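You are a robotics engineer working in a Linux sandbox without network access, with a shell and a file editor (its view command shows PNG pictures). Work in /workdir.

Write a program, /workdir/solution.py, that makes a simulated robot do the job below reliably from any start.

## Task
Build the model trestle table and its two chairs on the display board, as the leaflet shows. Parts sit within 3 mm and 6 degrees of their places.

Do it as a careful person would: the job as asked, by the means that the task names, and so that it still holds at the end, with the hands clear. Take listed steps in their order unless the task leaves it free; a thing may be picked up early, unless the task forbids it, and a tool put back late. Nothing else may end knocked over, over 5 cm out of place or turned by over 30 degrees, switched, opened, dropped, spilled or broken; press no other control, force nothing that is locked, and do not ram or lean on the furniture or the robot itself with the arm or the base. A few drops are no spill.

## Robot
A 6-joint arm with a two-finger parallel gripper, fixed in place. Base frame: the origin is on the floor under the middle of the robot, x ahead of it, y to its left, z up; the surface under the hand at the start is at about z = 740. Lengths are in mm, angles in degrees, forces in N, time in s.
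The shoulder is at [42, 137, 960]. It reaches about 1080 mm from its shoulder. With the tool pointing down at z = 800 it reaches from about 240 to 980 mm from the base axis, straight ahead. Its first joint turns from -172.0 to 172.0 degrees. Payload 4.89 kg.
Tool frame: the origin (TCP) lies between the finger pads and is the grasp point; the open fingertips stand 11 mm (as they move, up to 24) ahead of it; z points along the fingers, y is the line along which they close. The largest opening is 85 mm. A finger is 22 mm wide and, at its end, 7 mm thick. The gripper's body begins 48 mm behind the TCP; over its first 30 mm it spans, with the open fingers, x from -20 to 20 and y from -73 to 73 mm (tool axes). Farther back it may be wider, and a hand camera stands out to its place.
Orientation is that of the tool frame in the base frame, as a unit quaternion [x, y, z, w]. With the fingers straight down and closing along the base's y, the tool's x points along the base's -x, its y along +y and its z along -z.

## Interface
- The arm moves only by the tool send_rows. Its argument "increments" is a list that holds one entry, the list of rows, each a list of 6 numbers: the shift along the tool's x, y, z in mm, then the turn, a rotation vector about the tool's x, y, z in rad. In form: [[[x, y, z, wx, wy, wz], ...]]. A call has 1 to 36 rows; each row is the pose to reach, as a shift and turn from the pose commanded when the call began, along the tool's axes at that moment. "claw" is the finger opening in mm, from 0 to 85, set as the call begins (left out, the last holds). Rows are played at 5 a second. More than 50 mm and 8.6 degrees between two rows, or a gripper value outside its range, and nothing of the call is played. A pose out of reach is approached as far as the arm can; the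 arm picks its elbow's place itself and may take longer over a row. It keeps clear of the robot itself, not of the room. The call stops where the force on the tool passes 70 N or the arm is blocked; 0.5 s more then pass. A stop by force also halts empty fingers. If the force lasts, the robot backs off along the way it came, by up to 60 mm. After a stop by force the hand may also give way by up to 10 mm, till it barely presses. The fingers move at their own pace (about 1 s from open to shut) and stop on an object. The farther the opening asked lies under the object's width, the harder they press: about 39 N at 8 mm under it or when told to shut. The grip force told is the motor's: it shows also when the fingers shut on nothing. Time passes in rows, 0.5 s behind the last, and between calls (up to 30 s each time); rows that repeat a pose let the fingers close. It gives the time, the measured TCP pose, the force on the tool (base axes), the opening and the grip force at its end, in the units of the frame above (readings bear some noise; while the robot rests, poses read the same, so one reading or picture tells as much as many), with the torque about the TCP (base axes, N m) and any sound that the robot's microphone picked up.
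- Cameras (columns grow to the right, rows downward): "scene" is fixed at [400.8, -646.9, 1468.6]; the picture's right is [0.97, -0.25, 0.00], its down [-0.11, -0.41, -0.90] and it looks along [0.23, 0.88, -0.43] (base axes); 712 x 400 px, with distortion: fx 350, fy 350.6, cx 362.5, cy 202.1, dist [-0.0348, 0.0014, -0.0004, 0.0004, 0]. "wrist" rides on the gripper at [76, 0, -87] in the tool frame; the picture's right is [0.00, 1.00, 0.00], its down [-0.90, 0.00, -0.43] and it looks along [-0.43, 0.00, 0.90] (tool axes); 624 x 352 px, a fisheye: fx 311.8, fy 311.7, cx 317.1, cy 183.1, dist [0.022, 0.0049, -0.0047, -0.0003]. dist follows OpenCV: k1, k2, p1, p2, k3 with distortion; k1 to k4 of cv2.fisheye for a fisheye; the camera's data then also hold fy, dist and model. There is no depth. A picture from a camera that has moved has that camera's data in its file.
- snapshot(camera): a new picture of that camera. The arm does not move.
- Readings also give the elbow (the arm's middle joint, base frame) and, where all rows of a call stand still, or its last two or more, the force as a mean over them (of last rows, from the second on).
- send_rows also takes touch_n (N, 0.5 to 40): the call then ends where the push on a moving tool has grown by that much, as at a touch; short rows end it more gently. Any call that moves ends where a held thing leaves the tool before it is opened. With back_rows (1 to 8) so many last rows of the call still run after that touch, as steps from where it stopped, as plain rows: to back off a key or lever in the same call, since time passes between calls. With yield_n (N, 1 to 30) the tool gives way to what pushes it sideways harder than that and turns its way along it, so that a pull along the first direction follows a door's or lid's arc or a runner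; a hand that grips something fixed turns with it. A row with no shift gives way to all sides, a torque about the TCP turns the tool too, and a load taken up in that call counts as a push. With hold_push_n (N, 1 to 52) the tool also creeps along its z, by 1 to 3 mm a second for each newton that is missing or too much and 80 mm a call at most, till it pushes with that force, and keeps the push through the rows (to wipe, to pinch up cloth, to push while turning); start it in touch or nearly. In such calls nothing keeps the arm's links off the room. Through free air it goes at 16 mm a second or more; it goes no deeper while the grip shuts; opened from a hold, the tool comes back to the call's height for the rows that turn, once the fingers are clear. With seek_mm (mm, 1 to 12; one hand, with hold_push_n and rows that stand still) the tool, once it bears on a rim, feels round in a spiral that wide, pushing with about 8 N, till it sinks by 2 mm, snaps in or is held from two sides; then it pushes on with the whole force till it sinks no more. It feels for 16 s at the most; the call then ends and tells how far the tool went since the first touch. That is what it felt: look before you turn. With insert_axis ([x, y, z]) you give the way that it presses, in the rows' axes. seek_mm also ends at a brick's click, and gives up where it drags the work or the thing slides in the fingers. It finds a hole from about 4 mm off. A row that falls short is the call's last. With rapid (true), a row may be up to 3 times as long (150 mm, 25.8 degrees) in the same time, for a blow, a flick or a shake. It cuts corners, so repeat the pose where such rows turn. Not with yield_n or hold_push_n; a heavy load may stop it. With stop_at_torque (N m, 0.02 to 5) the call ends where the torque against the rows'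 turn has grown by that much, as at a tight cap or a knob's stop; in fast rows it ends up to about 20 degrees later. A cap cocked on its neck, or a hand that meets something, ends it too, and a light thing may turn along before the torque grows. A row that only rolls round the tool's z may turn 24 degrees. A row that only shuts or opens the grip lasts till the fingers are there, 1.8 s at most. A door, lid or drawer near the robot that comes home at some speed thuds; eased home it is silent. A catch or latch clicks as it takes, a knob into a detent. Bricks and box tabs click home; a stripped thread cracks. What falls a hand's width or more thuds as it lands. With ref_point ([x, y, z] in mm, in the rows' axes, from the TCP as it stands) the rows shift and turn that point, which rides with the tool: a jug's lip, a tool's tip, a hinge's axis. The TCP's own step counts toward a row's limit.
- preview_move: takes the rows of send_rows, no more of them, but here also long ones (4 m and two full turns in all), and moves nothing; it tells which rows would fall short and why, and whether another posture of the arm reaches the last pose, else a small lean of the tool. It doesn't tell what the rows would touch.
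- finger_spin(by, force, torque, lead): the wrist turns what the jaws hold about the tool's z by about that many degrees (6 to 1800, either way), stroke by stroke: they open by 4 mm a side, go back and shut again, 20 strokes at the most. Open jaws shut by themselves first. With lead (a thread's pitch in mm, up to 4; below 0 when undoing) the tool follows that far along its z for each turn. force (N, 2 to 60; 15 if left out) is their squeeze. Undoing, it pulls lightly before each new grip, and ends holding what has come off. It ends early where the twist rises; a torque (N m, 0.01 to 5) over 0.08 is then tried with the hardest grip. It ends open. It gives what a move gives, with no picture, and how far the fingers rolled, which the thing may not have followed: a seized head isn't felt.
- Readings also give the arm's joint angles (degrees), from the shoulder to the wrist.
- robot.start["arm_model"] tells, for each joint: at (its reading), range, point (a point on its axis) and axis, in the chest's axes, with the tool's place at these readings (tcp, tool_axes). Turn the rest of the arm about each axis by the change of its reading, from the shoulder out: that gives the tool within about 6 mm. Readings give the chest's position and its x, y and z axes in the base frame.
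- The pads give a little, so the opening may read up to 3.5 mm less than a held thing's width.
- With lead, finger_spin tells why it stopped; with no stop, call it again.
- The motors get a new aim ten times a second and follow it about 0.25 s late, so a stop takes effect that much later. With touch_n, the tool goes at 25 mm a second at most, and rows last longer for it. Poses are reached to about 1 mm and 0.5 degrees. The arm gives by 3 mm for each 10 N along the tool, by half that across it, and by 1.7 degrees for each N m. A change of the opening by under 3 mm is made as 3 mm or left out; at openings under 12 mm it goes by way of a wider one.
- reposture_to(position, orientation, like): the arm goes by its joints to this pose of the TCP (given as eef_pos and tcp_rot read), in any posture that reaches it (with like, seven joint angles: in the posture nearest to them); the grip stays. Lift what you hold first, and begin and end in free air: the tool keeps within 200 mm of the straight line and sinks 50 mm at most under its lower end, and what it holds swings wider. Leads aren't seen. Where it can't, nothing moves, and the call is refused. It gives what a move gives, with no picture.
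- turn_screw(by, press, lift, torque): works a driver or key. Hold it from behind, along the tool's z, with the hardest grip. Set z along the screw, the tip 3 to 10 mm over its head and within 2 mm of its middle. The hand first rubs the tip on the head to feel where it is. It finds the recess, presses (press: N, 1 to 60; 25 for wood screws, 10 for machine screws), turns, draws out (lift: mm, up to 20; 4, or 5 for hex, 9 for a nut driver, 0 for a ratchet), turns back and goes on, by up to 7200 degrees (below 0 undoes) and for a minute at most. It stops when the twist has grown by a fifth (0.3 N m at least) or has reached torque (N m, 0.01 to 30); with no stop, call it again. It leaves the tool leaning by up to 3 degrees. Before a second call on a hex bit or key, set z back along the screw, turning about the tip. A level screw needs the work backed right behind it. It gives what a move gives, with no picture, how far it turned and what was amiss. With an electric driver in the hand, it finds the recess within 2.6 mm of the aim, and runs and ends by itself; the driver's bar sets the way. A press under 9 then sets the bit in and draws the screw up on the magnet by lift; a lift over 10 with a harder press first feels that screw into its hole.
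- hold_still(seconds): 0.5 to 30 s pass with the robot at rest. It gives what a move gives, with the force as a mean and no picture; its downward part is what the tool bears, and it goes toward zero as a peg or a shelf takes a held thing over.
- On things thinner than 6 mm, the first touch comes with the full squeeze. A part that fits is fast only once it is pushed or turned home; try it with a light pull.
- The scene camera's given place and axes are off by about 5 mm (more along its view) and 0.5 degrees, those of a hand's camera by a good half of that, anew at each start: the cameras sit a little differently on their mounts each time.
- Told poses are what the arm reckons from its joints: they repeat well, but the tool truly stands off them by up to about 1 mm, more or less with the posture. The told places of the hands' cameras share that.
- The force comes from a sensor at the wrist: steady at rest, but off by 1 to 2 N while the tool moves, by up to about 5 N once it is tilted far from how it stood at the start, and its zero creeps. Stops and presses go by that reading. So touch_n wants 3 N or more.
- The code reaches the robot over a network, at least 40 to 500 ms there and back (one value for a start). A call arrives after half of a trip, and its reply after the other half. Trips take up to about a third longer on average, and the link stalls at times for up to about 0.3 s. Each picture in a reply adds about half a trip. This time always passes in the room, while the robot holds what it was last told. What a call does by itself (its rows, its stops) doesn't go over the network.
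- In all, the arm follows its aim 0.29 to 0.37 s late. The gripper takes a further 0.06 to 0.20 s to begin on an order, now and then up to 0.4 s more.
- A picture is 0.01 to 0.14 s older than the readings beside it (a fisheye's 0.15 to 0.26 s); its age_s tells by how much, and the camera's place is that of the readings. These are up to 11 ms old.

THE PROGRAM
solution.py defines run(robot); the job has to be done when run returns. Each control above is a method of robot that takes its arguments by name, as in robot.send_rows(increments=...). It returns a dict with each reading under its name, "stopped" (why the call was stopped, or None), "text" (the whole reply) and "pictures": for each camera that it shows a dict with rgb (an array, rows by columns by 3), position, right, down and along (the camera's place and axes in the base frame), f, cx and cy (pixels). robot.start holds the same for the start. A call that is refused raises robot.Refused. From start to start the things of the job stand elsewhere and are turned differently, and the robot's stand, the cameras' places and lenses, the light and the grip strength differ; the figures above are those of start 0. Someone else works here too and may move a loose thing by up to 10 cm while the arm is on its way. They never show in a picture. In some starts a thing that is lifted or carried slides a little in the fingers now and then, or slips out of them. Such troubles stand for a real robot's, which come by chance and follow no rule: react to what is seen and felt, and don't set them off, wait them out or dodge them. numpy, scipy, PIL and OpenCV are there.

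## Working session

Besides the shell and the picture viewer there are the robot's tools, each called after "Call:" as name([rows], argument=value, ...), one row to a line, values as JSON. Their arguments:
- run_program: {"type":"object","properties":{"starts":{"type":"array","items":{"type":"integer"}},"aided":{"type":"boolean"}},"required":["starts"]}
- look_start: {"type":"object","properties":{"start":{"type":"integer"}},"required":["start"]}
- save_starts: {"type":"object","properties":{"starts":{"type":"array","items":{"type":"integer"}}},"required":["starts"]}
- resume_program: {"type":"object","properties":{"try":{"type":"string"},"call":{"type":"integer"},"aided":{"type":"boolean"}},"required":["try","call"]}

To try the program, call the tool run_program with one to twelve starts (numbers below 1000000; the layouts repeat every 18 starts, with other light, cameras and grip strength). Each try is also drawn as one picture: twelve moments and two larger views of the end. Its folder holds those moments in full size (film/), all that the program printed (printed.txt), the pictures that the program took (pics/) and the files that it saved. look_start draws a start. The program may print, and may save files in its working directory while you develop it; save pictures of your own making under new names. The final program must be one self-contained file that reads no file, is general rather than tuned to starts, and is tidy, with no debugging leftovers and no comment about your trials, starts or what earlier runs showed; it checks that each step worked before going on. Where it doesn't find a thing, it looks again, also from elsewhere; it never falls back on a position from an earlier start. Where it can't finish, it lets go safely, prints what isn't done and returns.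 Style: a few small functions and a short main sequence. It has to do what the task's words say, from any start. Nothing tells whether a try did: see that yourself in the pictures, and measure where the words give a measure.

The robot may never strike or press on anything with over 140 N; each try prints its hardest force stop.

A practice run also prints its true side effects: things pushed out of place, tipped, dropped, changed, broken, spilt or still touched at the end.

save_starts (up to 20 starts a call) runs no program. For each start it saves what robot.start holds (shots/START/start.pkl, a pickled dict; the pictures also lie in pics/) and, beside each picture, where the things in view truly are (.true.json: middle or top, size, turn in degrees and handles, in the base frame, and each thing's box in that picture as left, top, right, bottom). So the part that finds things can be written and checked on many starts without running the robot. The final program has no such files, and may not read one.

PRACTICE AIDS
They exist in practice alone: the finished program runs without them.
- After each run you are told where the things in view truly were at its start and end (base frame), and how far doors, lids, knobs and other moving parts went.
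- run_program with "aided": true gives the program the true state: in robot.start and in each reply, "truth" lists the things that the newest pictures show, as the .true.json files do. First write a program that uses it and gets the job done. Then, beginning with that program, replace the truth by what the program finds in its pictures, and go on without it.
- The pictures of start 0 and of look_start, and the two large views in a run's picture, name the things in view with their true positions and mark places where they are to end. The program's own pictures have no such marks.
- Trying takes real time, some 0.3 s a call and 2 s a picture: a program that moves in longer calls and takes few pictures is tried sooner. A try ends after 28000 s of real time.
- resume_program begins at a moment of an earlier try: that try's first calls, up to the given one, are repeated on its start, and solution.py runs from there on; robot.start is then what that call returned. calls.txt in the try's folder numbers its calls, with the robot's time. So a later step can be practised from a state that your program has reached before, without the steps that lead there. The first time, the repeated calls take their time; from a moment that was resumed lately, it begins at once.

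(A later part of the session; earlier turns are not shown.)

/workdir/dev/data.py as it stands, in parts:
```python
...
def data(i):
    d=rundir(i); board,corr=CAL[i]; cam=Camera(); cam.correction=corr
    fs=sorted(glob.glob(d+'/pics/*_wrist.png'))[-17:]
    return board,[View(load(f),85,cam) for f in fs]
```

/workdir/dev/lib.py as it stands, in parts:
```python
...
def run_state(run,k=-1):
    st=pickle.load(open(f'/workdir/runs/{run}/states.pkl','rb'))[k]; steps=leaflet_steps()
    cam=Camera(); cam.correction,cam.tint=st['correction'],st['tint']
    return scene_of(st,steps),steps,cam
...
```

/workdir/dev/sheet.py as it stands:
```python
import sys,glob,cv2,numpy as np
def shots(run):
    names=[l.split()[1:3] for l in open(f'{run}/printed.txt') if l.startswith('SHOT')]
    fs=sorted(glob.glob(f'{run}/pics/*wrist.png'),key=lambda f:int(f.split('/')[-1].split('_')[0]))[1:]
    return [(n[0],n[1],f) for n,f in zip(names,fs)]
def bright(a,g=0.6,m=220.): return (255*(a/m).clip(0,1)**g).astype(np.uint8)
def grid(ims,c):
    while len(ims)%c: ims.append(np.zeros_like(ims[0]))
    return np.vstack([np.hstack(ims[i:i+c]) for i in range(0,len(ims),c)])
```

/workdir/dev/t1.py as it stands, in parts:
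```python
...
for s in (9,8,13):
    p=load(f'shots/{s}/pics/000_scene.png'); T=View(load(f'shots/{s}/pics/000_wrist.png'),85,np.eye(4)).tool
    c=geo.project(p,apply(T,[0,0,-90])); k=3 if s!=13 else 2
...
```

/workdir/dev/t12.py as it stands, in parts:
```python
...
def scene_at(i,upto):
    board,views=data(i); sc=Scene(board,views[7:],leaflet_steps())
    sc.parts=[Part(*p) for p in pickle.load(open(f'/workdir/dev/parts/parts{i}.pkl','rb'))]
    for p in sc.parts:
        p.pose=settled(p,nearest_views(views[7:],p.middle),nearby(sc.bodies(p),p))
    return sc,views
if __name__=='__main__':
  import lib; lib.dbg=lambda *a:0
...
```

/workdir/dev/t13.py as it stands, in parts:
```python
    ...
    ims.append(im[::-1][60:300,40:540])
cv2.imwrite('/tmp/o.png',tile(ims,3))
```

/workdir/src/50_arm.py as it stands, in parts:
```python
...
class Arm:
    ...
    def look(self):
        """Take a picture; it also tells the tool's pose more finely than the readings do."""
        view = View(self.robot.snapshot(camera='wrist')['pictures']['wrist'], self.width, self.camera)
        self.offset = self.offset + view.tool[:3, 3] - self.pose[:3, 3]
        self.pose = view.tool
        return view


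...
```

```bash
cd /workdir; grep -vE "fix|under" runs/014_start13/printed.txt | sed 's/  */ /g; s/stopped in row//' | cut -c1-140
```

```text
[365] === step 17 cpu 1
[369] settle 1.22 1.51 11.9
[369] inspect plank [-0.56 -1.57 -1.12 -0.08 -0.1 -0.56] 0.59 z 12.0 tilt 0.0
[369] plan plank [ 0. 0. 23.29 180.01 -0. 0. ] 44.1 58.1 2.25 0.0
[371] pregrasp [ 0.05 -0.99 0. 0. 0.01 0.01] 0.67
[372] down [ 0.53 -0.13 0.59 0.15 0.08 -0.16] [ 0.1 -0.3 -0.4] None
[373] grip 44.1 44.5 41.0 [ 0. -0.6 -0.1]
[376] held [ 0.05 0.55 -0.02 -0.09 0.39 0.14] 0.67 loose [ 0.29 -0.84 -0.1 ] 0.72
[378] held [ 0.13 0.07 -0.02 -0.03 0.12 -0.05] 0.71 loose [ 0.33 -0.78 -0.45] 0.77
[378] SLID [ 0.33 0.06 -0.78 -0.02 -0.45 -0.04] 0.77
[379] insert err [ 0.16 0.18 -5.25 -0.08 -0.65 0.27] [-0.3 0. 0.2] [-0.09, -0.14, 0.0]  10: None
[380] harder err [ 0.66 -0.03 -5.05 0.1 -0.22 -0.2 ] [-0.4 -0.1 0.9] [-0.16, -0.17, -0.01]  8: None
[382] held [ 0.53 0.06 0.01 -0. -1.57 -0.07] 0.68 loose [ 0.85 -0.24 -2.43] 0.74
[382] SLID [ 0.85 0.04 -0.24 -0.01 -2.43 -0.05] 0.74
[383] insert err [ 0.4 -0.23 -1.08 -0.17 0.04 0.17] [ 0.1 -0.2 -0.4] [0.05, 0.01, 0.01]  13: None
[384] held [ 0.06 0.01 -0. -0.01 0.04 0.02] 0.71 loose [ 0.02 -0.19 -0.09] 0.74
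[384] in? 1.72
[387] verify [ 0.22 0.09 1.01 -0.08 -0.05 -0.23] 0.81 offset 1.25
[387] === step 18 cpu 4
[391] settle 1.06 0.81 12.05
[391] inspect plank [-0.45 0.77 -0.74 -0.22 -0.12 -0. ] 0.54 z 12.0 tilt 0.0
[391] plan plank [ 0. 0. 27.29 180.01 -0. 0. ] 44.1 58.1 5.5 4.14
[393] pregrasp [-0.6 -1.43 0.01 0. 0.02 -0.03] 0.62
[394] down [ 0.64 0.26 0.61 -0. 0.02 -0.29] [ 0. -0.1 -0.4] None
[395] grip 44.1 44.5 39.8 [-0.2 -0.4 0. ]
[398] held [ 0.16 0.45 -0. -0.1 -0.15 0.06] 0.49 loose [ 1.42 -0.74 -1.39] 0.45
[400] held [-0.02 0.19 -0.01 -0.06 0.39 0.13] 0.58 loose [ 0.86 -1.1 0.21] 0.7
[400] SLID [ 0.86 0.05 -1.1 -0.02 0.21 0.21] 0.7
[401] insert err [-0.08 -0.19 -5.62 0.24 0.01 0.01] [ 0. -0.3 0. ] [0.03, 0.0, 0.0]  10: None
[402] held [-0.01 0.01 0. 0. -0.04 -0.01] 0.64 loose [ 0.18 0.04 -0.29] 0.65
[402] in? 1.96
[405] verify [ 0.01 -1.5 1.32 0.73 -1.55 0.19] 0.59 offset 5.27
[407] pressed [ 0.15 0.17 0.93 0.23 -0.34 0. ]
[410] pressed [-0.58 0.73 5.36 0.09 0.21 0. ]
[412] verify [ 0.78 -1.53 1.2 0.68 -0.97 -0.1 ] 0.53 offset 4.17
[416] settle 90.2 3.7 98.99
[416] inspect plank [-0.26 -1.01 -3.67 3.01 1.05 -0.12] 0.79 z 100.6 tilt 3.7
[441] settle 90.2 3.77 99.18
[441] inspect plank [ 0.2 -0.03 0.09 0.07 -0.1 0.06] 0.8 z 100.69 tilt 3.77
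no way was found to move the plank aside
[445] settle 1.16 0.59 11.58
[445] inspect plank [-0.39 0.63 -0.31 -0.94 -0.32 -0.02] 0.59 z 12.0 tilt 0.0
[445] plan plank [ 0. 0. 27.29 180.01 -0. 0. ] 44.1 58.1 5.48 4.14
[447] pregrasp [-0.52 -0.86 0. 0. 0.02 0.05] 0.68
[448] down [-0.2 -0.22 -0.58 0.22 -0.05 0.19] [-0.6 -0.2 -0.2] None
[449] grip 44.1 44.5 40.1 [-0.4 -0.1 0.2]
[452] held [ 0.1 0.58 -0.01 -0.16 0.06 -0.28] 0.51 loose [ 1.21 -1.88 -0.55] 0.59
[452] SLID [ 1.21 0.27 -1.88 -0.16 -0.55 0.01] 0.59
[454] held [-0.07 0.12 0. -0.03 0.08 -0.07] 0.71 loose [-0.09 0.35 0.41] 0.72
[455] insert err [-0.28 0.5 -9.64 -0.11 -0.19 0.12] [ 0. 0.1 -0.1] [-0.03, -0.11, 0.05]  7: None
[457] held [ 0.03 0.01 0.01 -0.01 0.02 0. ] 0.72 loose [-0.01 0.5 0.4 ] 0.73
[458] insert err [-0.57 0.28 -9.72 -0.01 -0.22 -0.36] [-0.5 0. 0.3] [-0.03, -0.12, 0.01]  7: None
[460] held [ 0.05 0.01 0.01 -0.01 0.02 -0.01] 0.71 loose [0.03 0.44 0.35] 0.73
[461] insert err [-0.1 0.53 -9.69 -0.06 -0.31 0.16] [-0.7 -0.2 -0.6] [0.01, -0.14, 0.0]  8: None
[463] held [ 0.03 -0.02 0.01 -0.01 -0.01 0.02] 0.71 loose [-0.06 0.47 0.37] 0.71
[464] insert err [ 0.58 0.07 -9.1 0.44 -0.28 0.2 ] [-0.6 -0.5 0.1] [0.17, -0.02, 0.0]  7: None
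[466] held [-0.01 -0.01 0.01 -0.01 0.03 0. ] 0.71 loose [-0.08 0.44 0.37] 0.73
[467] insert err [-0.48 0.41 -9.59 0.12 -0.13 -0.3 ] [-0.4 -0.3 -0.1] [-0.04, -0.17, 0.06]  7: None
[469] held [-0.05 0.01 0.01 -0.01 0.01 0. ] 0.72 loose [-0.13 0.44 0.34] 0.74
[470] insert err [-0.27 0.51 -9.54 0.04 -0.22 -0.31] [-0.3 -0.4 -0.2] [0.06, -0.09, 0.03]  7: None
[472] held [-0.06 0.01 0.01 -0. 0.02 0.01] 0.72 loose [-0.21 0.54 0.46] 0.62
[473] insert err [-0.37 0.86 -9.66 0.1 -0.09 -0.15] [ 0.5 -0.4 0.5] [0.05, 0.02, 0.0]  7: None
[475] held [ 0.02 -0.01 0.01 0. 0. 0.01] 0.73 loose [-0.03 0.44 0.34] 0.73
[476] insert err [-0.04 -0.27 -9.04 0.18 -0.14 -0.15] [-0.4 0.1 -0.5] [0.0, -0.09, 0.02]  7: None
[478] set down [ 0.1 0.3 -1.22 0.09 -0.08 0.1 ]  13: the force on the tool changed by as much as was asked; the commanded pose now lies on t
[484] settle 0.71 0.34 11.96
[484] inspect plank [-0.93 0.83 -1.22 -0.09 -0.08 -0.02] 0.61 z 12.0 tilt 0.0
[484] plan plank [ 0. 0. 27.29 180.01 -0. 0. ] 44.1 58.1 5.47 4.14
[486] pregrasp [-0.74 -0.76 0. 0. 0.03 0.11] 0.69
[487] down [ 0.5 -0.6 -0.04 -0.14 0.32 -0.13] [ 0. -0.3 -0.2] None
[488] grip 44.1 44.5 39.4 [-0.2 -0.4 0. ]
[491] held [-0.14 0.65 -0.01 -0.17 0.27 0.02] 0.53 loose [ 1.22 -2.06 -0.44] 0.67
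[491] SLID [ 1.22 0.28 -2.06 -0.15 -0.44 0.27] 0.67
[493] held [ 0.08 0.07 0. -0.02 0.08 -0.04] 0.71 loose [0.14 0.29 0.32] 0.72
[494] insert err [-0.46 0.2 -9.85 -0.21 -0.16 -0.2 ] [ 0.1 -0.7 0. ] [0.07, -0.05, -0.01]  7: None
[496] held [ 0.1 0.05 0. -0.03 0.11 -0.02] 0.64 loose [0.09 0.35 0.24] 0.66
[497] insert err [-0.4 0.5 -9.71 0.33 -0.16 -0.14] [-0.2 -0.6 -0.3] [0.15, 0.01, -0.02]  7: None
[499] held [ 0.03 -0.04 0.01 0. -0.07 -0.02] 0.71 loose [-0.04 0.45 0.19] 0.74
[500] insert err [ 0.16 -0.33 -9.64 -0.15 -0.16 -0.15] [-0.4 -0.1 -0.2] [-0.02, -0.15, 0.06]  7: None
[502] held [ 0.01 0.02 0.01 -0.03 0.06 -0.02] 0.66 loose [-0.12 0.41 0.17] 0.67
[503] insert err [ 0.48 0.69 -9.23 0.25 -0.03 -0.09] [-0.5 0.1 0. ] [-0.01, -0.07, 0.0]  7: None
[505] held [-0.01 0.03 0. -0.03 0.18 0.01] 0.63 loose [-0.31 0.17 0.48] 0.64
[506] insert err [ 0.33 0.87 -9.21 0.28 0.01 -0.08] [ 0.3 -0.4 0. ] [0.06, 0.0, 0.03]  7: None
[508] held [ 0.01 -0.01 0.01 -0.02 0.03 -0.02] 0.66 loose [-0.04 0.37 0.08] 0.67
[509] insert err [-0.06 0.38 -9.75 0.26 0.03 0.55] [-0.3 -0.6 0. ] [0.07, -0.07, 0.03]  7: None
[511] held [-0. -0.01 0.01 -0.02 0.03 0.01] 0.67 loose [-0.04 0.3 0.04] 0.68
[512] insert err [-0.67 0.39 -9.38 0.29 0.17 -0.53] [ 0.2 -0.3 0.2] [0.04, 0.0, 0.02]  7: None
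[514] held [ 0.01 -0.01 0.01 -0.01 -0.14 -0.04] 0.64 loose [-0.02 0.36 -0.15] 0.65
[515] insert err [ 0.26 0.32 -9.71 0.12 -0.04 0.06] [-0.4 -0.6 0. ] [0.1, -0.04, -0.01]  7: None
[517] set down [ 0. -0.67 -2.01 0.21 -0.05 0.01]  12: the force on the tool changed by as much as was asked; the commanded pose now lies on 
[523] settle 0.95 0.7 11.53
[523] inspect plank [-0.6 0.73 -2.02 -0.21 -0.05 0.05] 0.61 z 12.0 tilt 0.0
[523] plan plank [ 0. 0. 27.29 180.01 -0. 0. ] 44.1 58.1 5.47 4.13
[525] pregrasp [-0.56 -0.77 0. 0. 0.02 0.02] 0.69
[526] down [ 0.21 0.04 0.78 -0.14 0.32 -0.06] [-0.4 0.1 0.7] None
[527] grip 44.1 44.5 40.3 [-0.3 -0.2 0.1]
[530] held [ 0.38 0.58 -0.01 -0.13 0.23 -0.01] 0.58 loose [ 0.72 -1.87 -0.54] 0.63
[532] held [-0.04 0.11 -0.01 -0.06 0.43 -0.02] 0.63 loose [ 0.1 -1.02 0.07] 0.73
[532] SLID [ 0.1 -0.05 -1.02 0.01 0.07 0.11] 0.73
[533] insert err [-0.23 0.52 -9.11 -0.06 0.26 -0.04] [-0.1 0. 0.3] [0.14, 0.12, -0.03]  8: None
[535] held [-0.04 -0.03 -0. -0.01 0.04 0.03] 0.64 loose [-0.12 -0.27 0.22] 0.65
[536] insert err [ 0.08 1.29 -8.22 0.36 0.14 -0.04] [ 0.2 -0.6 0.2] [0.05, 0.01, 0.01]  7: None
[538] held [-0.01 -0.01 -0. -0.01 0.05 0. ] 0.67 loose [-0.04 -0.15 0.11] 0.68
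[539] insert err [ 0.29 0.19 -9.1 0.16 0.26 0.25] [-0.3 -0.3 0.1] [0.04, -0.07, 0.01]  8: None
[541] held [ 0.02 -0.01 -0. -0.01 -0. -0. ] 0.67 loose [-0. -0.19 0.06] 0.66
[542] insert err [-0.89 1. -9.01 -0.13 0.25 -0.32] [ 0. -0.2 0.4] [0.02, -0.01, 0.01]  7: None
[544] held [ 0.03 -0.03 -0. 0. 0.02 0.03] 0.55 loose [ 0.06 -0.08 -0.01] 0.55
[545] insert err [-0.42 0.66 -9.04 -0.3 0.1 -0.13] [-0.3 -0.9 0.3] [0.25, 0.04, -0.02]  7: None
[547] held [-0.02 0. -0. -0.01 0.01 -0.01] 0.57 loose [-0.02 -0.04 0.02] 0.57
[548] insert err [-0.64 1.07 -8.89 0.04 0.09 -0.17] [-0.6 -0.2 0. ] [0.03, -0.07, 0.02]  7: None
[550] held [ 0.03 0.02 -0. -0.01 -0.03 -0.03] 0.69 loose [ 0.05 -0.08 -0.08] 0.69
[551] insert err [-0.28 0.61 -9.48 0.07 0.04 -0.16] [-0.4 -0.7 0.5] [0.11, -0.07, 0.02]  8: None
[553] held [-0.06 -0.01 -0. -0.01 0.06 0. ] 0.62 loose [-0.11 -0.15 0.16] 0.63
[554] insert err [-0.13 0.21 -8.63 0.41 0.19 -0.15] [0.6 0.3 0. ] [0.03, 0.14, -0.02]  7: None
[556] set down [ 0.69 0.11 -1.21 -0.11 0.05 -0.18]  12: the force on the tool changed by as much as was asked; the commanded pose now lies o
[562] settle 1.42 0.49 11.21
[562] inspect plank [-0.7 0.77 -1.2 0.11 0.05 0.04] 0.61 z 12.0 tilt 0.0
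[562] plan plank [ 0. 0. 27.29 180.01 -0. 0. ] 44.1 58.1 5.47 4.13
[564] pregrasp [-0.21 -0.86 -0. -0. 0.02 0.03] 0.69
[565] down [ 0.22 -0.68 -0.05 -0.25 0.35 -0.2 ] [-0.4 -0.3 -0.3] None
[566] grip 44.1 44.5 39.7 [-0.2 -0.2 0.3]
[569] held [-0.05 0.6 -0.02 -0.16 0.26 0.05] 0.58 loose [ 1.04 -1.68 -0.33] 0.69
[569] SLID [ 1.04 0.29 -1.68 -0.16 -0.33 0.23] 0.69
[571] held [ 0.09 0.09 0.01 -0.04 0.12 -0.02] 0.66 loose [0.12 0.32 0.14] 0.67
[572] insert err [ -0.13 0.55 -10. 0.11 -0.18 -0.1 ] [ 0.5 -0.3 0.1] [0.02, 0.0, 0.02]  7: None
[574] held [ 0.06 0. 0. -0.01 0.07 -0. ] 0.66 loose [0.05 0.22 0.19] 0.66
[575] insert err [-0.28 0.98 -9.45 -0.24 0.03 -0.29] [ 0.1 -0.4 -0.1] [0.0, -0.06, 0.04]  6: None
[577] held [ 0.02 0.04 0. -0.01 -0.01 -0.04] 0.6 loose [-0.03 0.27 0.13] 0.62
[578] insert err [-0.03 1.42 -9.23 0.17 -0.16 0.09] [ 0.1 -0.5 0.1] [0.1, 0.01, 0.01]  8: None
[580] held [0. 0. 0. 0. 0.04 0. ] 0.61 loose [-0.04 0.24 0.16] 0.61
[581] insert err [ 0.68 0.89 -9.85 -0.19 -0.09 -0.04] [-0.4 -0.3 -0.1] [0.0, -0.14, 0.03]  7: None
[583] held [-0.06 -0. 0. -0.01 0.22 0.05] 0.65 loose [-0.16 0.15 0.56] 0.66
[584] insert err [ 0.09 0.05 -9.41 0.11 -0. -0.41] [-0.3 -0.2 0.1] [0.1, 0.04, 0.0]  7: None
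[586] held [ 0.01 -0.05 0.01 0. -0.05 -0.02] 0.69 loose [-0.05 0.4 0.19] 0.7
[587] insert err [ 0.3 0.05 -9.27 0.15 0.06 -0.02] [ 0.4 -0.7 0.2] [0.12, 0.05, 0.0]  8: None
[589] held [ 0.03 0.02 0. 0. -0.07 -0.03] 0.62 loose [ 0.01 0.32 -0.02] 0.6
[590] insert err [-0.41 1.06 -9.44 -0.24 -0.11 -0.06] [ 0.3 -0.2 0. ] [-0.03, -0.06, 0.05]  8: None
[592] held [-0.08 0.02 0. -0.02 0.18 0.03] 0.66 loose [-0.17 0.11 0.5 ] 0.66
[593] insert err [-0.28 0.32 -9.18 0.2 0.02 -0.02] [ 0.2 -0.4 -0.1] [0.06, 0.01, 0.01]  7: None
[595] set down [-0.02 0.07 -1.55 -0.17 0.04 0.14]  12: the force on the tool changed by as much as was asked; the commanded pose now lies on
[601] settle 0.62 0.23 11.75
[601] inspect plank [-0.96 1.07 -1.55 0.17 0.04 0. ] 0.61 z 12.0 tilt 0.0
[601] plan plank [ 0. 0. 27.29 180.01 -0. 0. ] 44.1 58.1 5.47 4.13
[603] pregrasp [-0.62 -1.03 0. 0. 0.02 0.08] 0.69
[604] down [-0.1 -0.37 0.31 0.07 0.24 -0.14] [-0.1 -0.4 -0.4] None
[605] grip 44.1 44.5 39.8 [ 0. -0.6 0.5]
[608] held [ 0.24 0.46 -0.01 -0.11 -0.15 -0.09] 0.5 loose [ 1.13 -1.79 -0.74] 0.6
[608] SLID [ 1.13 0.26 -1.79 -0.13 -0.74 0.24] 0.6
[610] held [ 0.03 0.1 0. -0.04 0.22 0. ] 0.7 loose [0.02 0.16 0.45] 0.71
[611] insert err [-0.45 0.74 -9.54 -0.13 -0.22 0.35] [-0.1 -0.2 0.3] [0.04, -0.02, 0.01]  7: None
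[613] held [-0.02 0.06 0.01 -0.01 0.13 -0.05] 0.65 loose [-0.09 0.44 0.47] 0.63
[614] insert err [ 0.15 0.47 -9.66 0.13 -0.33 0.18] [ 0.4 -0.3 -0.1] [0.07, 0.06, 0.0]  7: None
[616] held [ 0.04 -0.04 0.01 -0.01 0.03 0. ] 0.71 loose [-0.01 0.41 0.29] 0.72
[617] insert err [-0.2 0.38 -9.15 0.43 -0.19 -0.49] [ 0.6 -0.6 0.2] [0.02, -0.06, 0.07]  7: None
[619] held [-0.04 0.03 0.01 -0.02 0.09 0.01] 0.69 loose [-0.1 0.37 0.33] 0.68
[620] insert err [-0.7 0.52 -9.74 -0.35 -0.15 0.16] [ 0. -0.4 0.2] [0.02, -0.06, 0.02]  7: None
[622] held [-0.06 0.03 0. -0.02 0.13 -0.01] 0.59 loose [-0.28 0.35 0.78] 0.54
[623] insert err [-0.76 0.64 -9.37 -0.31 -0.17 0.04] [ 0.4 -0.4 -0.1] [0.02, 0.01, 0.01]  7: None
[625] held [-0.02 -0.02 0. -0.01 0.04 0.02] 0.65 loose [-0.04 0.57 0.28] 0.66
[626] insert err [ 0.33 0.42 -9.18 0.16 -0.08 0.2 ] [ 0.4 -0.3 -0.1] [0.09, 0.11, -0.01]  7: None
[628] held [ 0.04 -0.01 0.01 -0.02 0.07 -0.02] 0.66 loose [0.01 0.42 0.34] 0.69
[629] insert err [ 0.15 0.52 -9.22 0.18 -0.02 -0.23] [ 0.3 -0.8 -0.2] [0.17, 0.1, 0.02]  8: None
[631] held [ 0.03 -0.02 0.01 -0. -0.11 -0.02] 0.65 loose [0. 0.56 0.12] 0.68
[632] insert err [ 0.31 1.05 -8.93 -0.31 -0.08 0.23] [ 0.3 -0.3 -0.2] [0.01, 0.0, 0.02]  8: None
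[634] set down [-0.19 -0.24 -1.56 -0.07 -0.15 -0.4 ]  13: the force on the tool changed by as much as was asked; the commanded pose now lies
[640] settle 1.58 0.53 11.16
[640] inspect plank [-0.31 0.88 -1.55 0.07 -0.14 -0.07] 0.61 z 12.0 tilt 0.0
[640] plan plank [ 0. 0. 27.29 180.01 -0. 0. ] 44.1 58.1 5.47 4.13
[642] pregrasp [-1.03 -0.54 0. 0. 0.03 0.05] 0.69
[643] down [ 0.55 -0.35 0.1 -0. 0.03 -0.06] [ 0.4 -0.7 -0.2] None
[644] grip 44.1 44.5 40.0 [ 0.5 -0.7 0.3]
[647] held [-0.03 0.66 -0.01 -0.17 0.32 0.01] 0.54 loose [ 1.2 -1.97 -0.45] 0.67
[647] SLID [ 1.2 0.28 -1.97 -0.15 -0.45 0.23] 0.67
[649] held [-0.07 0.08 0.01 -0.04 0.08 -0.03] 0.69 loose [-0.17 0.3 0.29] 0.71
[650] insert err [-0.19 0.99 -9.72 -0.12 -0.18 -0.04] [ 0.1 -0.2 0.1] [0.04, -0.05, -0.03]  7: None
[652] held [ 0.04 0.03 0.01 -0.02 -0.01 -0.04] 0.64 loose [-0.03 0.61 0.29] 0.59
[653] insert err [-0.02 -0.07 -9.61 0.18 -0.07 -0.13] [ 0.3 0.5 -0.3] [-0.07, 0.03, 0.01]  7: None
[655] held [ 0.02 -0.02 0.01 -0.01 -0.01 0.01] 0.72 loose [-0.05 0.4 0.23] 0.74
[656] insert err [ 0.26 -0.43 -9.14 0.27 -0.12 -0.11] [ 0. 0. -0.2] [-0.01, -0.02, 0.03]  7: None
[658] held [ 0.02 -0.03 0. -0.02 -0.05 -0.01] 0.72 loose [-0.02 0.22 0.06] 0.73
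[659] insert err [ 0.25 0.09 -9.43 -0.28 -0.22 -0.13] [-0.2 -0.3 0.2] [0.05, -0.09, 0.01]  7: None
[661] held [ 0.04 0.03 0.01 -0.02 0. -0.04] 0.62 loose [-0. 0.53 0.19] 0.59
[662] insert err [ 0.12 0.55 -9.42 0.19 -0.28 0.33] [ 0.4 -0.4 0.3] [0.1, 0.07, 0.01]  7: None
[664] held [ 0. 0.01 0. -0.02 0.2 0.05] 0.64 loose [-0.05 0.1 0.65] 0.66
[665] insert err [-0.39 0.34 -9.21 0.14 -0.07 -0.19] [ 0.3 -0.9 -0.5] [0.14, 0.04, 0.0]  7: None
[667] held [-0.1 -0.01 0.01 -0.02 0.04 -0.02] 0.67 loose [-0.2 0.39 0.19] 0.69
[668] insert err [ 0.1 0.85 -9.24 0.15 -0.04 -0.17] [ 0.3 -0.5 -0.1] [0.09, 0.04, 0.0]  7: None
[670] held [-0.09 0.04 0. -0.03 0.23 0.03] 0.65 loose [-0.01 0.09 0.47] 0.66
[671] insert err [-0.12 0.79 -9.23 0.11 0.19 -0.06] [0.3 0. 0.3] [0.0, 0.02, 0.01]  7: None
[673] set down [ 0.04 0.34 -1.49 0.1 0.21 -0.09]  12: the force on the tool changed by as much as was asked; the commanded pose now lies on 
[679] settle 0.46 0.08 12.27
[679] inspect plank [-0.91 1.06 -1.49 -0.1 0.21 0.12] 0.6 z 12.0 tilt 0.0
[679] plan plank [ 0. 0. 27.29 180.01 -0. 0. ] 44.1 58.1 5.47 4.12
[681] pregrasp [-0.66 -0.79 0. 0. 0.02 0.06] 0.68
[682] down [ 0.48 -0.55 0.08 -0.04 0.28 -0.2 ] [-0.2 -0.3 -0.1] None
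[683] grip 44.1 44.5 39.7 [ 0. -0.4 0. ]
[686] held [ 0.05 0.66 -0.01 -0.17 0.35 0.15] 0.53 loose [ 0.99 -1.97 -0.31] 0.68
[686] SLID [ 0.99 0.31 -1.97 -0.16 -0.31 0.33] 0.68
[688] held [-0.01 0.08 0.01 -0.01 0.01 -0.03] 0.72 loose [-0.09 0.3 0.22] 0.73
[689] insert err [-0.35 0.19 -9.43 0.41 -0.31 -0.15] [ 0.2 -0.3 -0.2] [-0.02, -0.04, 0.02]  7: None
[691] held [-0.04 0.06 0. -0.01 0.25 0.02] 0.67 loose [-0.11 0.11 0.49] 0.68
[692] insert err [-0.09 0.53 -9.7 0.06 -0.05 0.04] [0.4 0.1 0.3] [0.04, 0.12, 0.0]  7: None
[694] held [-0.04 -0.03 0.01 0.01 -0.07 -0.05] 0.65 loose [-0.07 0.45 0.01] 0.66
[695] insert err [-0.46 1.05 -9.7 -0.3 -0.09 -0.14] [0.1 0.1 0.3] [-0.06, -0.03, -0.01]  7: None
[697] held [-0.03 0.02 0.01 -0. 0.05 0.01] 0.64 loose [-0.07 0.4 0.16] 0.65
[698] insert err [ 0.02 0.66 -9.25 0.17 -0.11 0.49] [-0.4 -0.2 -0.2] [0.07, -0.01, -0.03]  7: None
[700] held [-0. -0.02 0.01 -0.01 0.03 -0.01] 0.69 loose [-0.05 0.33 0.18] 0.7
[701] insert err [ 0.1 0.02 -9.13 0.25 -0.12 -0.01] [-0.6 0.1 0. ] [-0.04, -0.11, 0.0]  8: None
[703] held [-0.01 -0.01 0.01 -0.01 0.04 0.01] 0.69 loose [-0.08 0.33 0.26] 0.7
[704] insert err [ 0.06 0. -9.64 0.14 -0.04 0.03] [0.3 0.1 0. ] [-0.02, 0.04, 0.02]  7: None
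[706] held [-0.07 0.02 0. -0.02 0.13 -0.01] 0.67 loose [-0.13 0.17 0.31] 0.68
[707] insert err [-0.54 0.88 -9.74 -0.17 -0.03 0.04] [-0.4 -0.3 -0.3] [-0.01, -0.09, 0.0]  7: None
[709] held [-0.02 -0.02 0.01 -0.01 0.06 -0.01] 0.63 loose [-0.11 0.23 0.34] 0.64
[710] insert err [ 0.44 0.55 -9.55 0.3 -0.05 0.08] [-0.2 0. 0. ] [0.06, 0.04, -0.01]  7: None
[712] set down [-0.08 -0.43 -1.2 -0.12 -0.12 -0.25]  12: the force on the tool changed by as much as was asked; the commanded pose now lies 
[718] settle 1.07 0.44 11.22
[718] inspect plank [-0.62 0.72 -1.2 0.12 -0.12 -0.01] 0.6 z 12.0 tilt 0.0
[718] plan plank [ 0. 0. 27.29 180.01 -0. 0. ] 44.1 58.1 5.47 4.12
[720] pregrasp [-0.95 -1.12 0. 0. 0.03 0.05] 0.69
[721] down [-0.17 -0.25 0.4 -0.33 0.14 0.15] [-0.6 0. 0. ] None
[722] grip 44.1 44.5 39.8 [-0.4 0.4 0. ]
[725] held [ 0.19 0.45 -0.01 -0.11 -0.07 -0.23] 0.54 loose [ 1.11 -1.82 -0.74] 0.62
[725] SLID [ 1.11 0.24 -1.82 -0.12 -0.74 0.06] 0.62
[727] held [ 0.06 0.11 0.01 -0.04 0.21 -0.03] 0.68 loose [0.05 0.35 0.56] 0.7
[728] insert err [-0.34 0.16 -9.76 -0.16 -0.05 -0.17] [0. 1. 0.4] [-0.17, -0.14, 0.08]  7: None
[730] held [ 0.12 0.08 0.01 -0.02 0.24 0.01] 0.66 loose [0.15 0.38 0.46] 0.67
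[731] insert err [ 0.32 0.28 -9.32 0.36 -0.02 -0.08] [-0.4 -0.2 -0.3] [0.0, -0.06, 0.01]  7: None
[733] held [ 0.03 0.06 0. -0.02 0.19 -0.01] 0.63 loose [-0.1 0.4 0.66] 0.58
[734] insert err [ 0.22 0.83 -9.53 0.03 0.04 -0.12] [ 0.1 -0.1 -0.1] [0.01, 0.01, 0.01]  7: None
[736] held [-0.03 0.02 0. -0.01 0.28 0.05] 0.67 loose [-0.1 0.18 0.58] 0.68
[737] insert err [ 0.31 0.27 -9.38 0.02 0.32 -0.05] [-0.5 0.2 -0.1] [-0.03, -0.08, 0.03]  7: None
[739] held [-0.09 0.01 0. -0.02 0.22 0. ] 0.66 loose [-0.15 0.21 0.38] 0.68
[740] insert err [-0.01 1.05 -8.77 -0.12 0.32 0.14] [-0.2 -0.3 -0.3] [0.13, 0.07, -0.01]  7: None
[742] held [-0.02 -0.06 0.01 0.01 -0.24 -0.06] 0.65 loose [-0.04 0.53 -0.27] 0.68
[743] insert err [-0.24 0.56 -9.61 -0.03 0.2 0.04] [ 0.4 0.3 -0.5] [-0.04, 0.13, 0.0]  7: None
[745] held [ 0. 0.02 0.01 -0.02 0.16 0.04] 0.66 loose [-0.04 0.3 0.32] 0.68
[746] insert err [-0.23 0.05 -9.34 -0.05 0.37 0.11] [ 0.2 -0.5 -0.3] [0.08, 0.03, 0.0]  8: None
[748] held [ 0.04 -0.04 0.01 0.02 -0.23 -0.02] 0.66 loose [ 0.03 0.57 -0.24] 0.7
[749] insert err [ 0.11 0.82 -8.75 -0.05 0.13 0.07] [ 0.1 0.3 -0.3] [-0.03, 0.03, 0.01]  7: None
[751] set down [ 0.03 -0.16 -1.67 0.03 -0.01 -0.11]  13: the force on the tool changed by as much as was asked; the commanded pose now lies 
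Traceback (most recent call last):
 File "solution.py", line 1510, in run
 build(worker, step)
 ~~~~~^^^^^^^^^^^^^^
 File "solution.py", line 1501, in build
 raise Trouble(f'the {step.kind} could not be fitted')
<run_path>.Trouble: the plank could not be fitted
```

```bash
cd /workdir && grep " grip " runs/013_start13/printed.txt | awk '{printf "%s/%s ", $3,$4}'; echo; cat > dev/sp.py <<'EOF'
"""sp.py RUN call call ... : show the wrist pictures taken at/after these call numbers (debug numbering)"""
import sys,glob,cv2,json,numpy as np
sys.path.insert(0,'/workdir/dev')
from sheet import grid
def pic_of_call(run,call):
    d=f'/workdir/runs/{run}'
    snaps=[int(l.split()[0]) for l in open(d+'/calls.txt') if 'snapshot' in l]
    fs=[f for f in sorted(glob.glob(d+'/pics/*_wrist.png'),key=lambda f:int(f.split('/')[-1].split('_')[0])) if not f.endswith('/000_wrist.png')]
    snaps=snaps[len(snaps)-len(fs):] if len(fs)<=len(snaps) else [0]*(len(fs)-len(snaps))+snaps
    k=max(i for i,c in enumerate(snaps) if c<=call)
    return fs[k],snaps[k]
if __name__=='__main__':
    ims=[]
    for c in map(int,sys.argv[2:]):
        f,c=pic_of_call(sys.argv[1],c); im=cv2.imread(f)[::-1,::-1]
        im=(255*(im/255.)**0.75).astype(np.uint8).copy(); cv2.putText(im,str(c),(5,20),0,0.6,(255,255,255),2); ims.append(im)
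    cv2.imwrite('/tmp/o.png',grid(ims,2 if len(ims) in(2,4) else 3))
EOF
python dev/sp.py 014_start13 402 405 412 414 416 454
```

```text
35/34.7 35/34.7 51.8/52.1 51.8/52.1 58.4/58.8 58.4/58.8 17.4/17.9 17.4/17.9 13.7/14.0 13.7/14.0 17.8/17.9 13.7/14.0 13.7/14.0 15.9/16.0 15.9/16.0 43.7/44.5 
```

View /tmp/o.png

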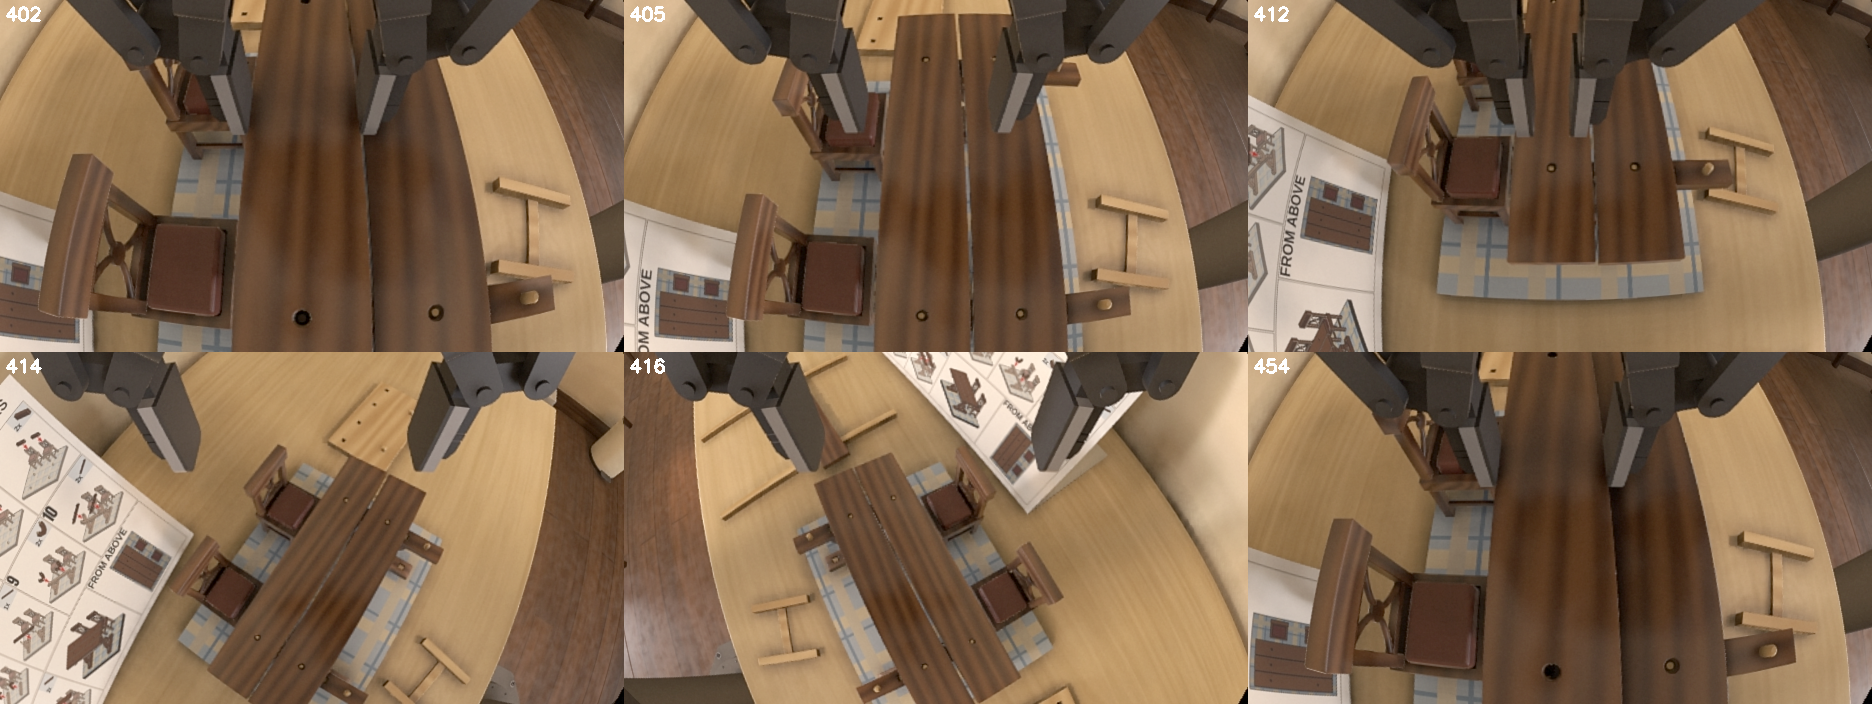

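```bash
cd /workdir && ls -la . src dev runs 2>/dev/null | head -120 && wc -l src/*.py
```

```text
.:
total 132
drwxr-xr-x  9 agent agent  4096 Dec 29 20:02 .
drwxr-xr-x 22 root  root   4096 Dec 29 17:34 ..
drwxr-xr-x  3 agent agent  4096 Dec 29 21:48 dev
drwxr-xr-x  2 agent agent  4096 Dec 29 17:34 pics
drwxr-xr-x 30 agent agent  4096 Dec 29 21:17 runs
drwxr-xr-x 20 agent agent  4096 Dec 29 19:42 shots
-rw-r--r--  1 agent agent 91879 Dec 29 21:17 solution.py
drwxr-xr-x  2 agent agent  4096 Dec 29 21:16 src
drwxr-xr-x  3 agent agent  4096 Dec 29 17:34 start0
drwxr-xr-x  2 agent agent  4096 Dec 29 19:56 tmp

dev:
total 160
drwxr-xr-x 3 agent agent 4096 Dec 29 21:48 .
drwxr-xr-x 9 agent agent 4096 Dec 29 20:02 ..
-rw-r--r-- 1 agent agent  272 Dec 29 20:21 all6.sh
-rw-r--r-- 1 agent agent 6566 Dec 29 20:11 cal18.pkl
-rw-r--r-- 1 agent agent  372 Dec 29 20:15 data.py
-rw-r--r-- 1 agent agent 1982 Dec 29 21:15 dbg.py
-rw-r--r-- 1 agent agent 1785 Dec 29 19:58 e1.py
-rw-r--r-- 1 agent agent 1112 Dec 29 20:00 e2.py
-rw-r--r-- 1 agent agent  244 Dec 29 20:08 e3.py
-rw-r--r-- 1 agent agent  638 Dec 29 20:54 ed.py
-rw-r--r-- 1 agent agent  412 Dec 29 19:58 exp_head.py
-rw-r--r-- 1 agent agent 2202 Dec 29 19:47 explore_head.py
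-rw-r--r-- 1 agent agent 2146 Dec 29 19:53 geo.py
-rw-r--r-- 1 agent agent 1665 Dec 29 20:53 lib.py
-rw-r--r-- 1 agent agent  789 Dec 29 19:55 m2.py
-rw-r--r-- 1 agent agent 1213 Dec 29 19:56 m3.py
-rw-r--r-- 1 agent agent 2658 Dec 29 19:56 m4.py
-rw-r--r-- 1 agent agent 1333 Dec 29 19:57 m5.py
-rw-r--r-- 1 agent agent 1831 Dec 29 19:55 measure.py
-rw-r--r-- 1 agent agent  711 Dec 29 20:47 mk.py
drwxr-xr-x 2 agent agent 4096 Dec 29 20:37 parts
-rw-r--r-- 1 agent agent 3184 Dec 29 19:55 pmodels.py
-rw-r--r-- 1 agent agent  516 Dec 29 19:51 sheet.py
-rw-r--r-- 1 agent agent  418 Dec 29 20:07 show_run.py
-rw-r--r-- 1 agent agent  992 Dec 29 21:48 sp.py
-rw-r--r-- 1 agent agent  960 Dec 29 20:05 t1.py
-rw-r--r-- 1 agent agent 2074 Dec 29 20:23 t10.py
-rw-r--r-- 1 agent agent 1480 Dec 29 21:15 t11.py
-rw-r--r-- 1 agent agent 1662 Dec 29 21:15 t12.py
-rw-r--r-- 1 agent agent  777 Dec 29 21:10 t13.py
-rw-r--r-- 1 agent agent 1131 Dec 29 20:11 t2.py
-rw-r--r-- 1 agent agent  663 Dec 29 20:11 t3.py
-rw-r--r-- 1 agent agent  661 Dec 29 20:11 t4.py
-rw-r--r-- 1 agent agent  771 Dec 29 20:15 t5.py
-rw-r--r-- 1 agent agent 1338 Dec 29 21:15 t6.py
-rw-r--r-- 1 agent agent  497 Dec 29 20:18 t7.py
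-rw-r--r-- 1 agent agent  612 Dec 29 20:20 t8.py
-rw-r--r-- 1 agent agent 1228 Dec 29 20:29 t9.py
-rw-r--r-- 1 agent agent  522 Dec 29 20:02 truth.py

runs:
total 120
drwxr-xr-x 30 agent agent 4096 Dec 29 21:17 .
drwxr-xr-x  9 agent agent 4096 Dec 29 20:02 ..
drwxr-xr-x  3 agent agent 4096 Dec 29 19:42 002_start1
drwxr-xr-x  4 agent agent 4096 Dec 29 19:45 003_start5
drwxr-xr-x  4 agent agent 4096 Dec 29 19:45 004_start5
drwxr-xr-x  4 agent agent 4096 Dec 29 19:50 005_start5
drwxr-xr-x  4 agent agent 4096 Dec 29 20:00 006_start5
drwxr-xr-x  4 agent agent 4096 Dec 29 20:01 007_start5
drwxr-xr-x  4 agent agent 4096 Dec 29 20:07 008_start5
drwxr-xr-x  4 agent agent 4096 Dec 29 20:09 009_start0
drwxr-xr-x  4 agent agent 4096 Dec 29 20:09 009_start1
drwxr-xr-x  4 agent agent 4096 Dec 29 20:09 009_start2
drwxr-xr-x  4 agent agent 4096 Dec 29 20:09 009_start3
drwxr-xr-x  4 agent agent 4096 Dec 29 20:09 009_start4
drwxr-xr-x  4 agent agent 4096 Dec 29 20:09 009_start6
drwxr-xr-x  4 agent agent 4096 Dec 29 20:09 009_start7
drwxr-xr-x  4 agent agent 4096 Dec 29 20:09 009_start8
drwxr-xr-x  4 agent agent 4096 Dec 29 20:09 009_start9
drwxr-xr-x  4 agent agent 4096 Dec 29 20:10 010_start10
drwxr-xr-x  4 agent agent 4096 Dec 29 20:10 010_start11
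drwxr-xr-x  4 agent agent 4096 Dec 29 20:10 010_start12
drwxr-xr-x  4 agent agent 4096 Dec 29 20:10 010_start13
drwxr-xr-x  4 agent agent 4096 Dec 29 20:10 010_start14
drwxr-xr-x  4 agent agent 4096 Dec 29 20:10 010_start15
drwxr-xr-x  4 agent agent 4096 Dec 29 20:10 010_start16
drwxr-xr-x  4 agent agent 4096 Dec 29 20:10 010_start17
drwxr-xr-x  4 agent agent 4096 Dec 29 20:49 011_start13
drwxr-xr-x  4 agent agent 4096 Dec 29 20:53 012_start13
drwxr-xr-x  4 agent agent 4096 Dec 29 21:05 013_start13
drwxr-xr-x  4 agent agent 4096 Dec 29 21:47 014_start13

src:
total 104
drwxr-xr-x 2 agent agent  4096 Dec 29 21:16 .
drwxr-xr-x 9 agent agent  4096 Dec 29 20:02 ..
-rw-r--r-- 1 agent agent   287 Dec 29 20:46 00_head.py
-rw-r--r-- 1 agent agent  2249 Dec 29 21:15 10_geometry.py
-rw-r--r-- 1 agent agent  5558 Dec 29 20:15 20_shapes.py
-rw-r--r-- 1 agent agent  6290 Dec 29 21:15 30_kit.py
-rw-r--r-- 1 agent agent 10721 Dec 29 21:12 40_vision.py
-rw-r--r-- 1 agent agent  4881 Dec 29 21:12 50_arm.py
-rw-r--r-- 1 agent agent  3345 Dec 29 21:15 60_board.py
-rw-r--r-- 1 agent agent 14204 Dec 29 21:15 65_scene.py
-rw-r--r-- 1 agent agent 12176 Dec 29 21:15 70_plan.py
-rw-r--r-- 1 agent agent 12545 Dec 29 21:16 80_hands.py
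-rw-r--r-- 1 agent agent  3687 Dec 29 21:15 90_main.py
    5 src/00_head.py
   83 src/10_geometry.py
  103 src/20_shapes.py
  135 src/30_kit.py
  198 src/40_vision.py
  108 src/50_arm.py
   68 src/60_board.py
  271 src/65_scene.py
  224 src/70_plan.py
  224 src/80_hands.py
   93 src/90_main.py
 1512 total
```

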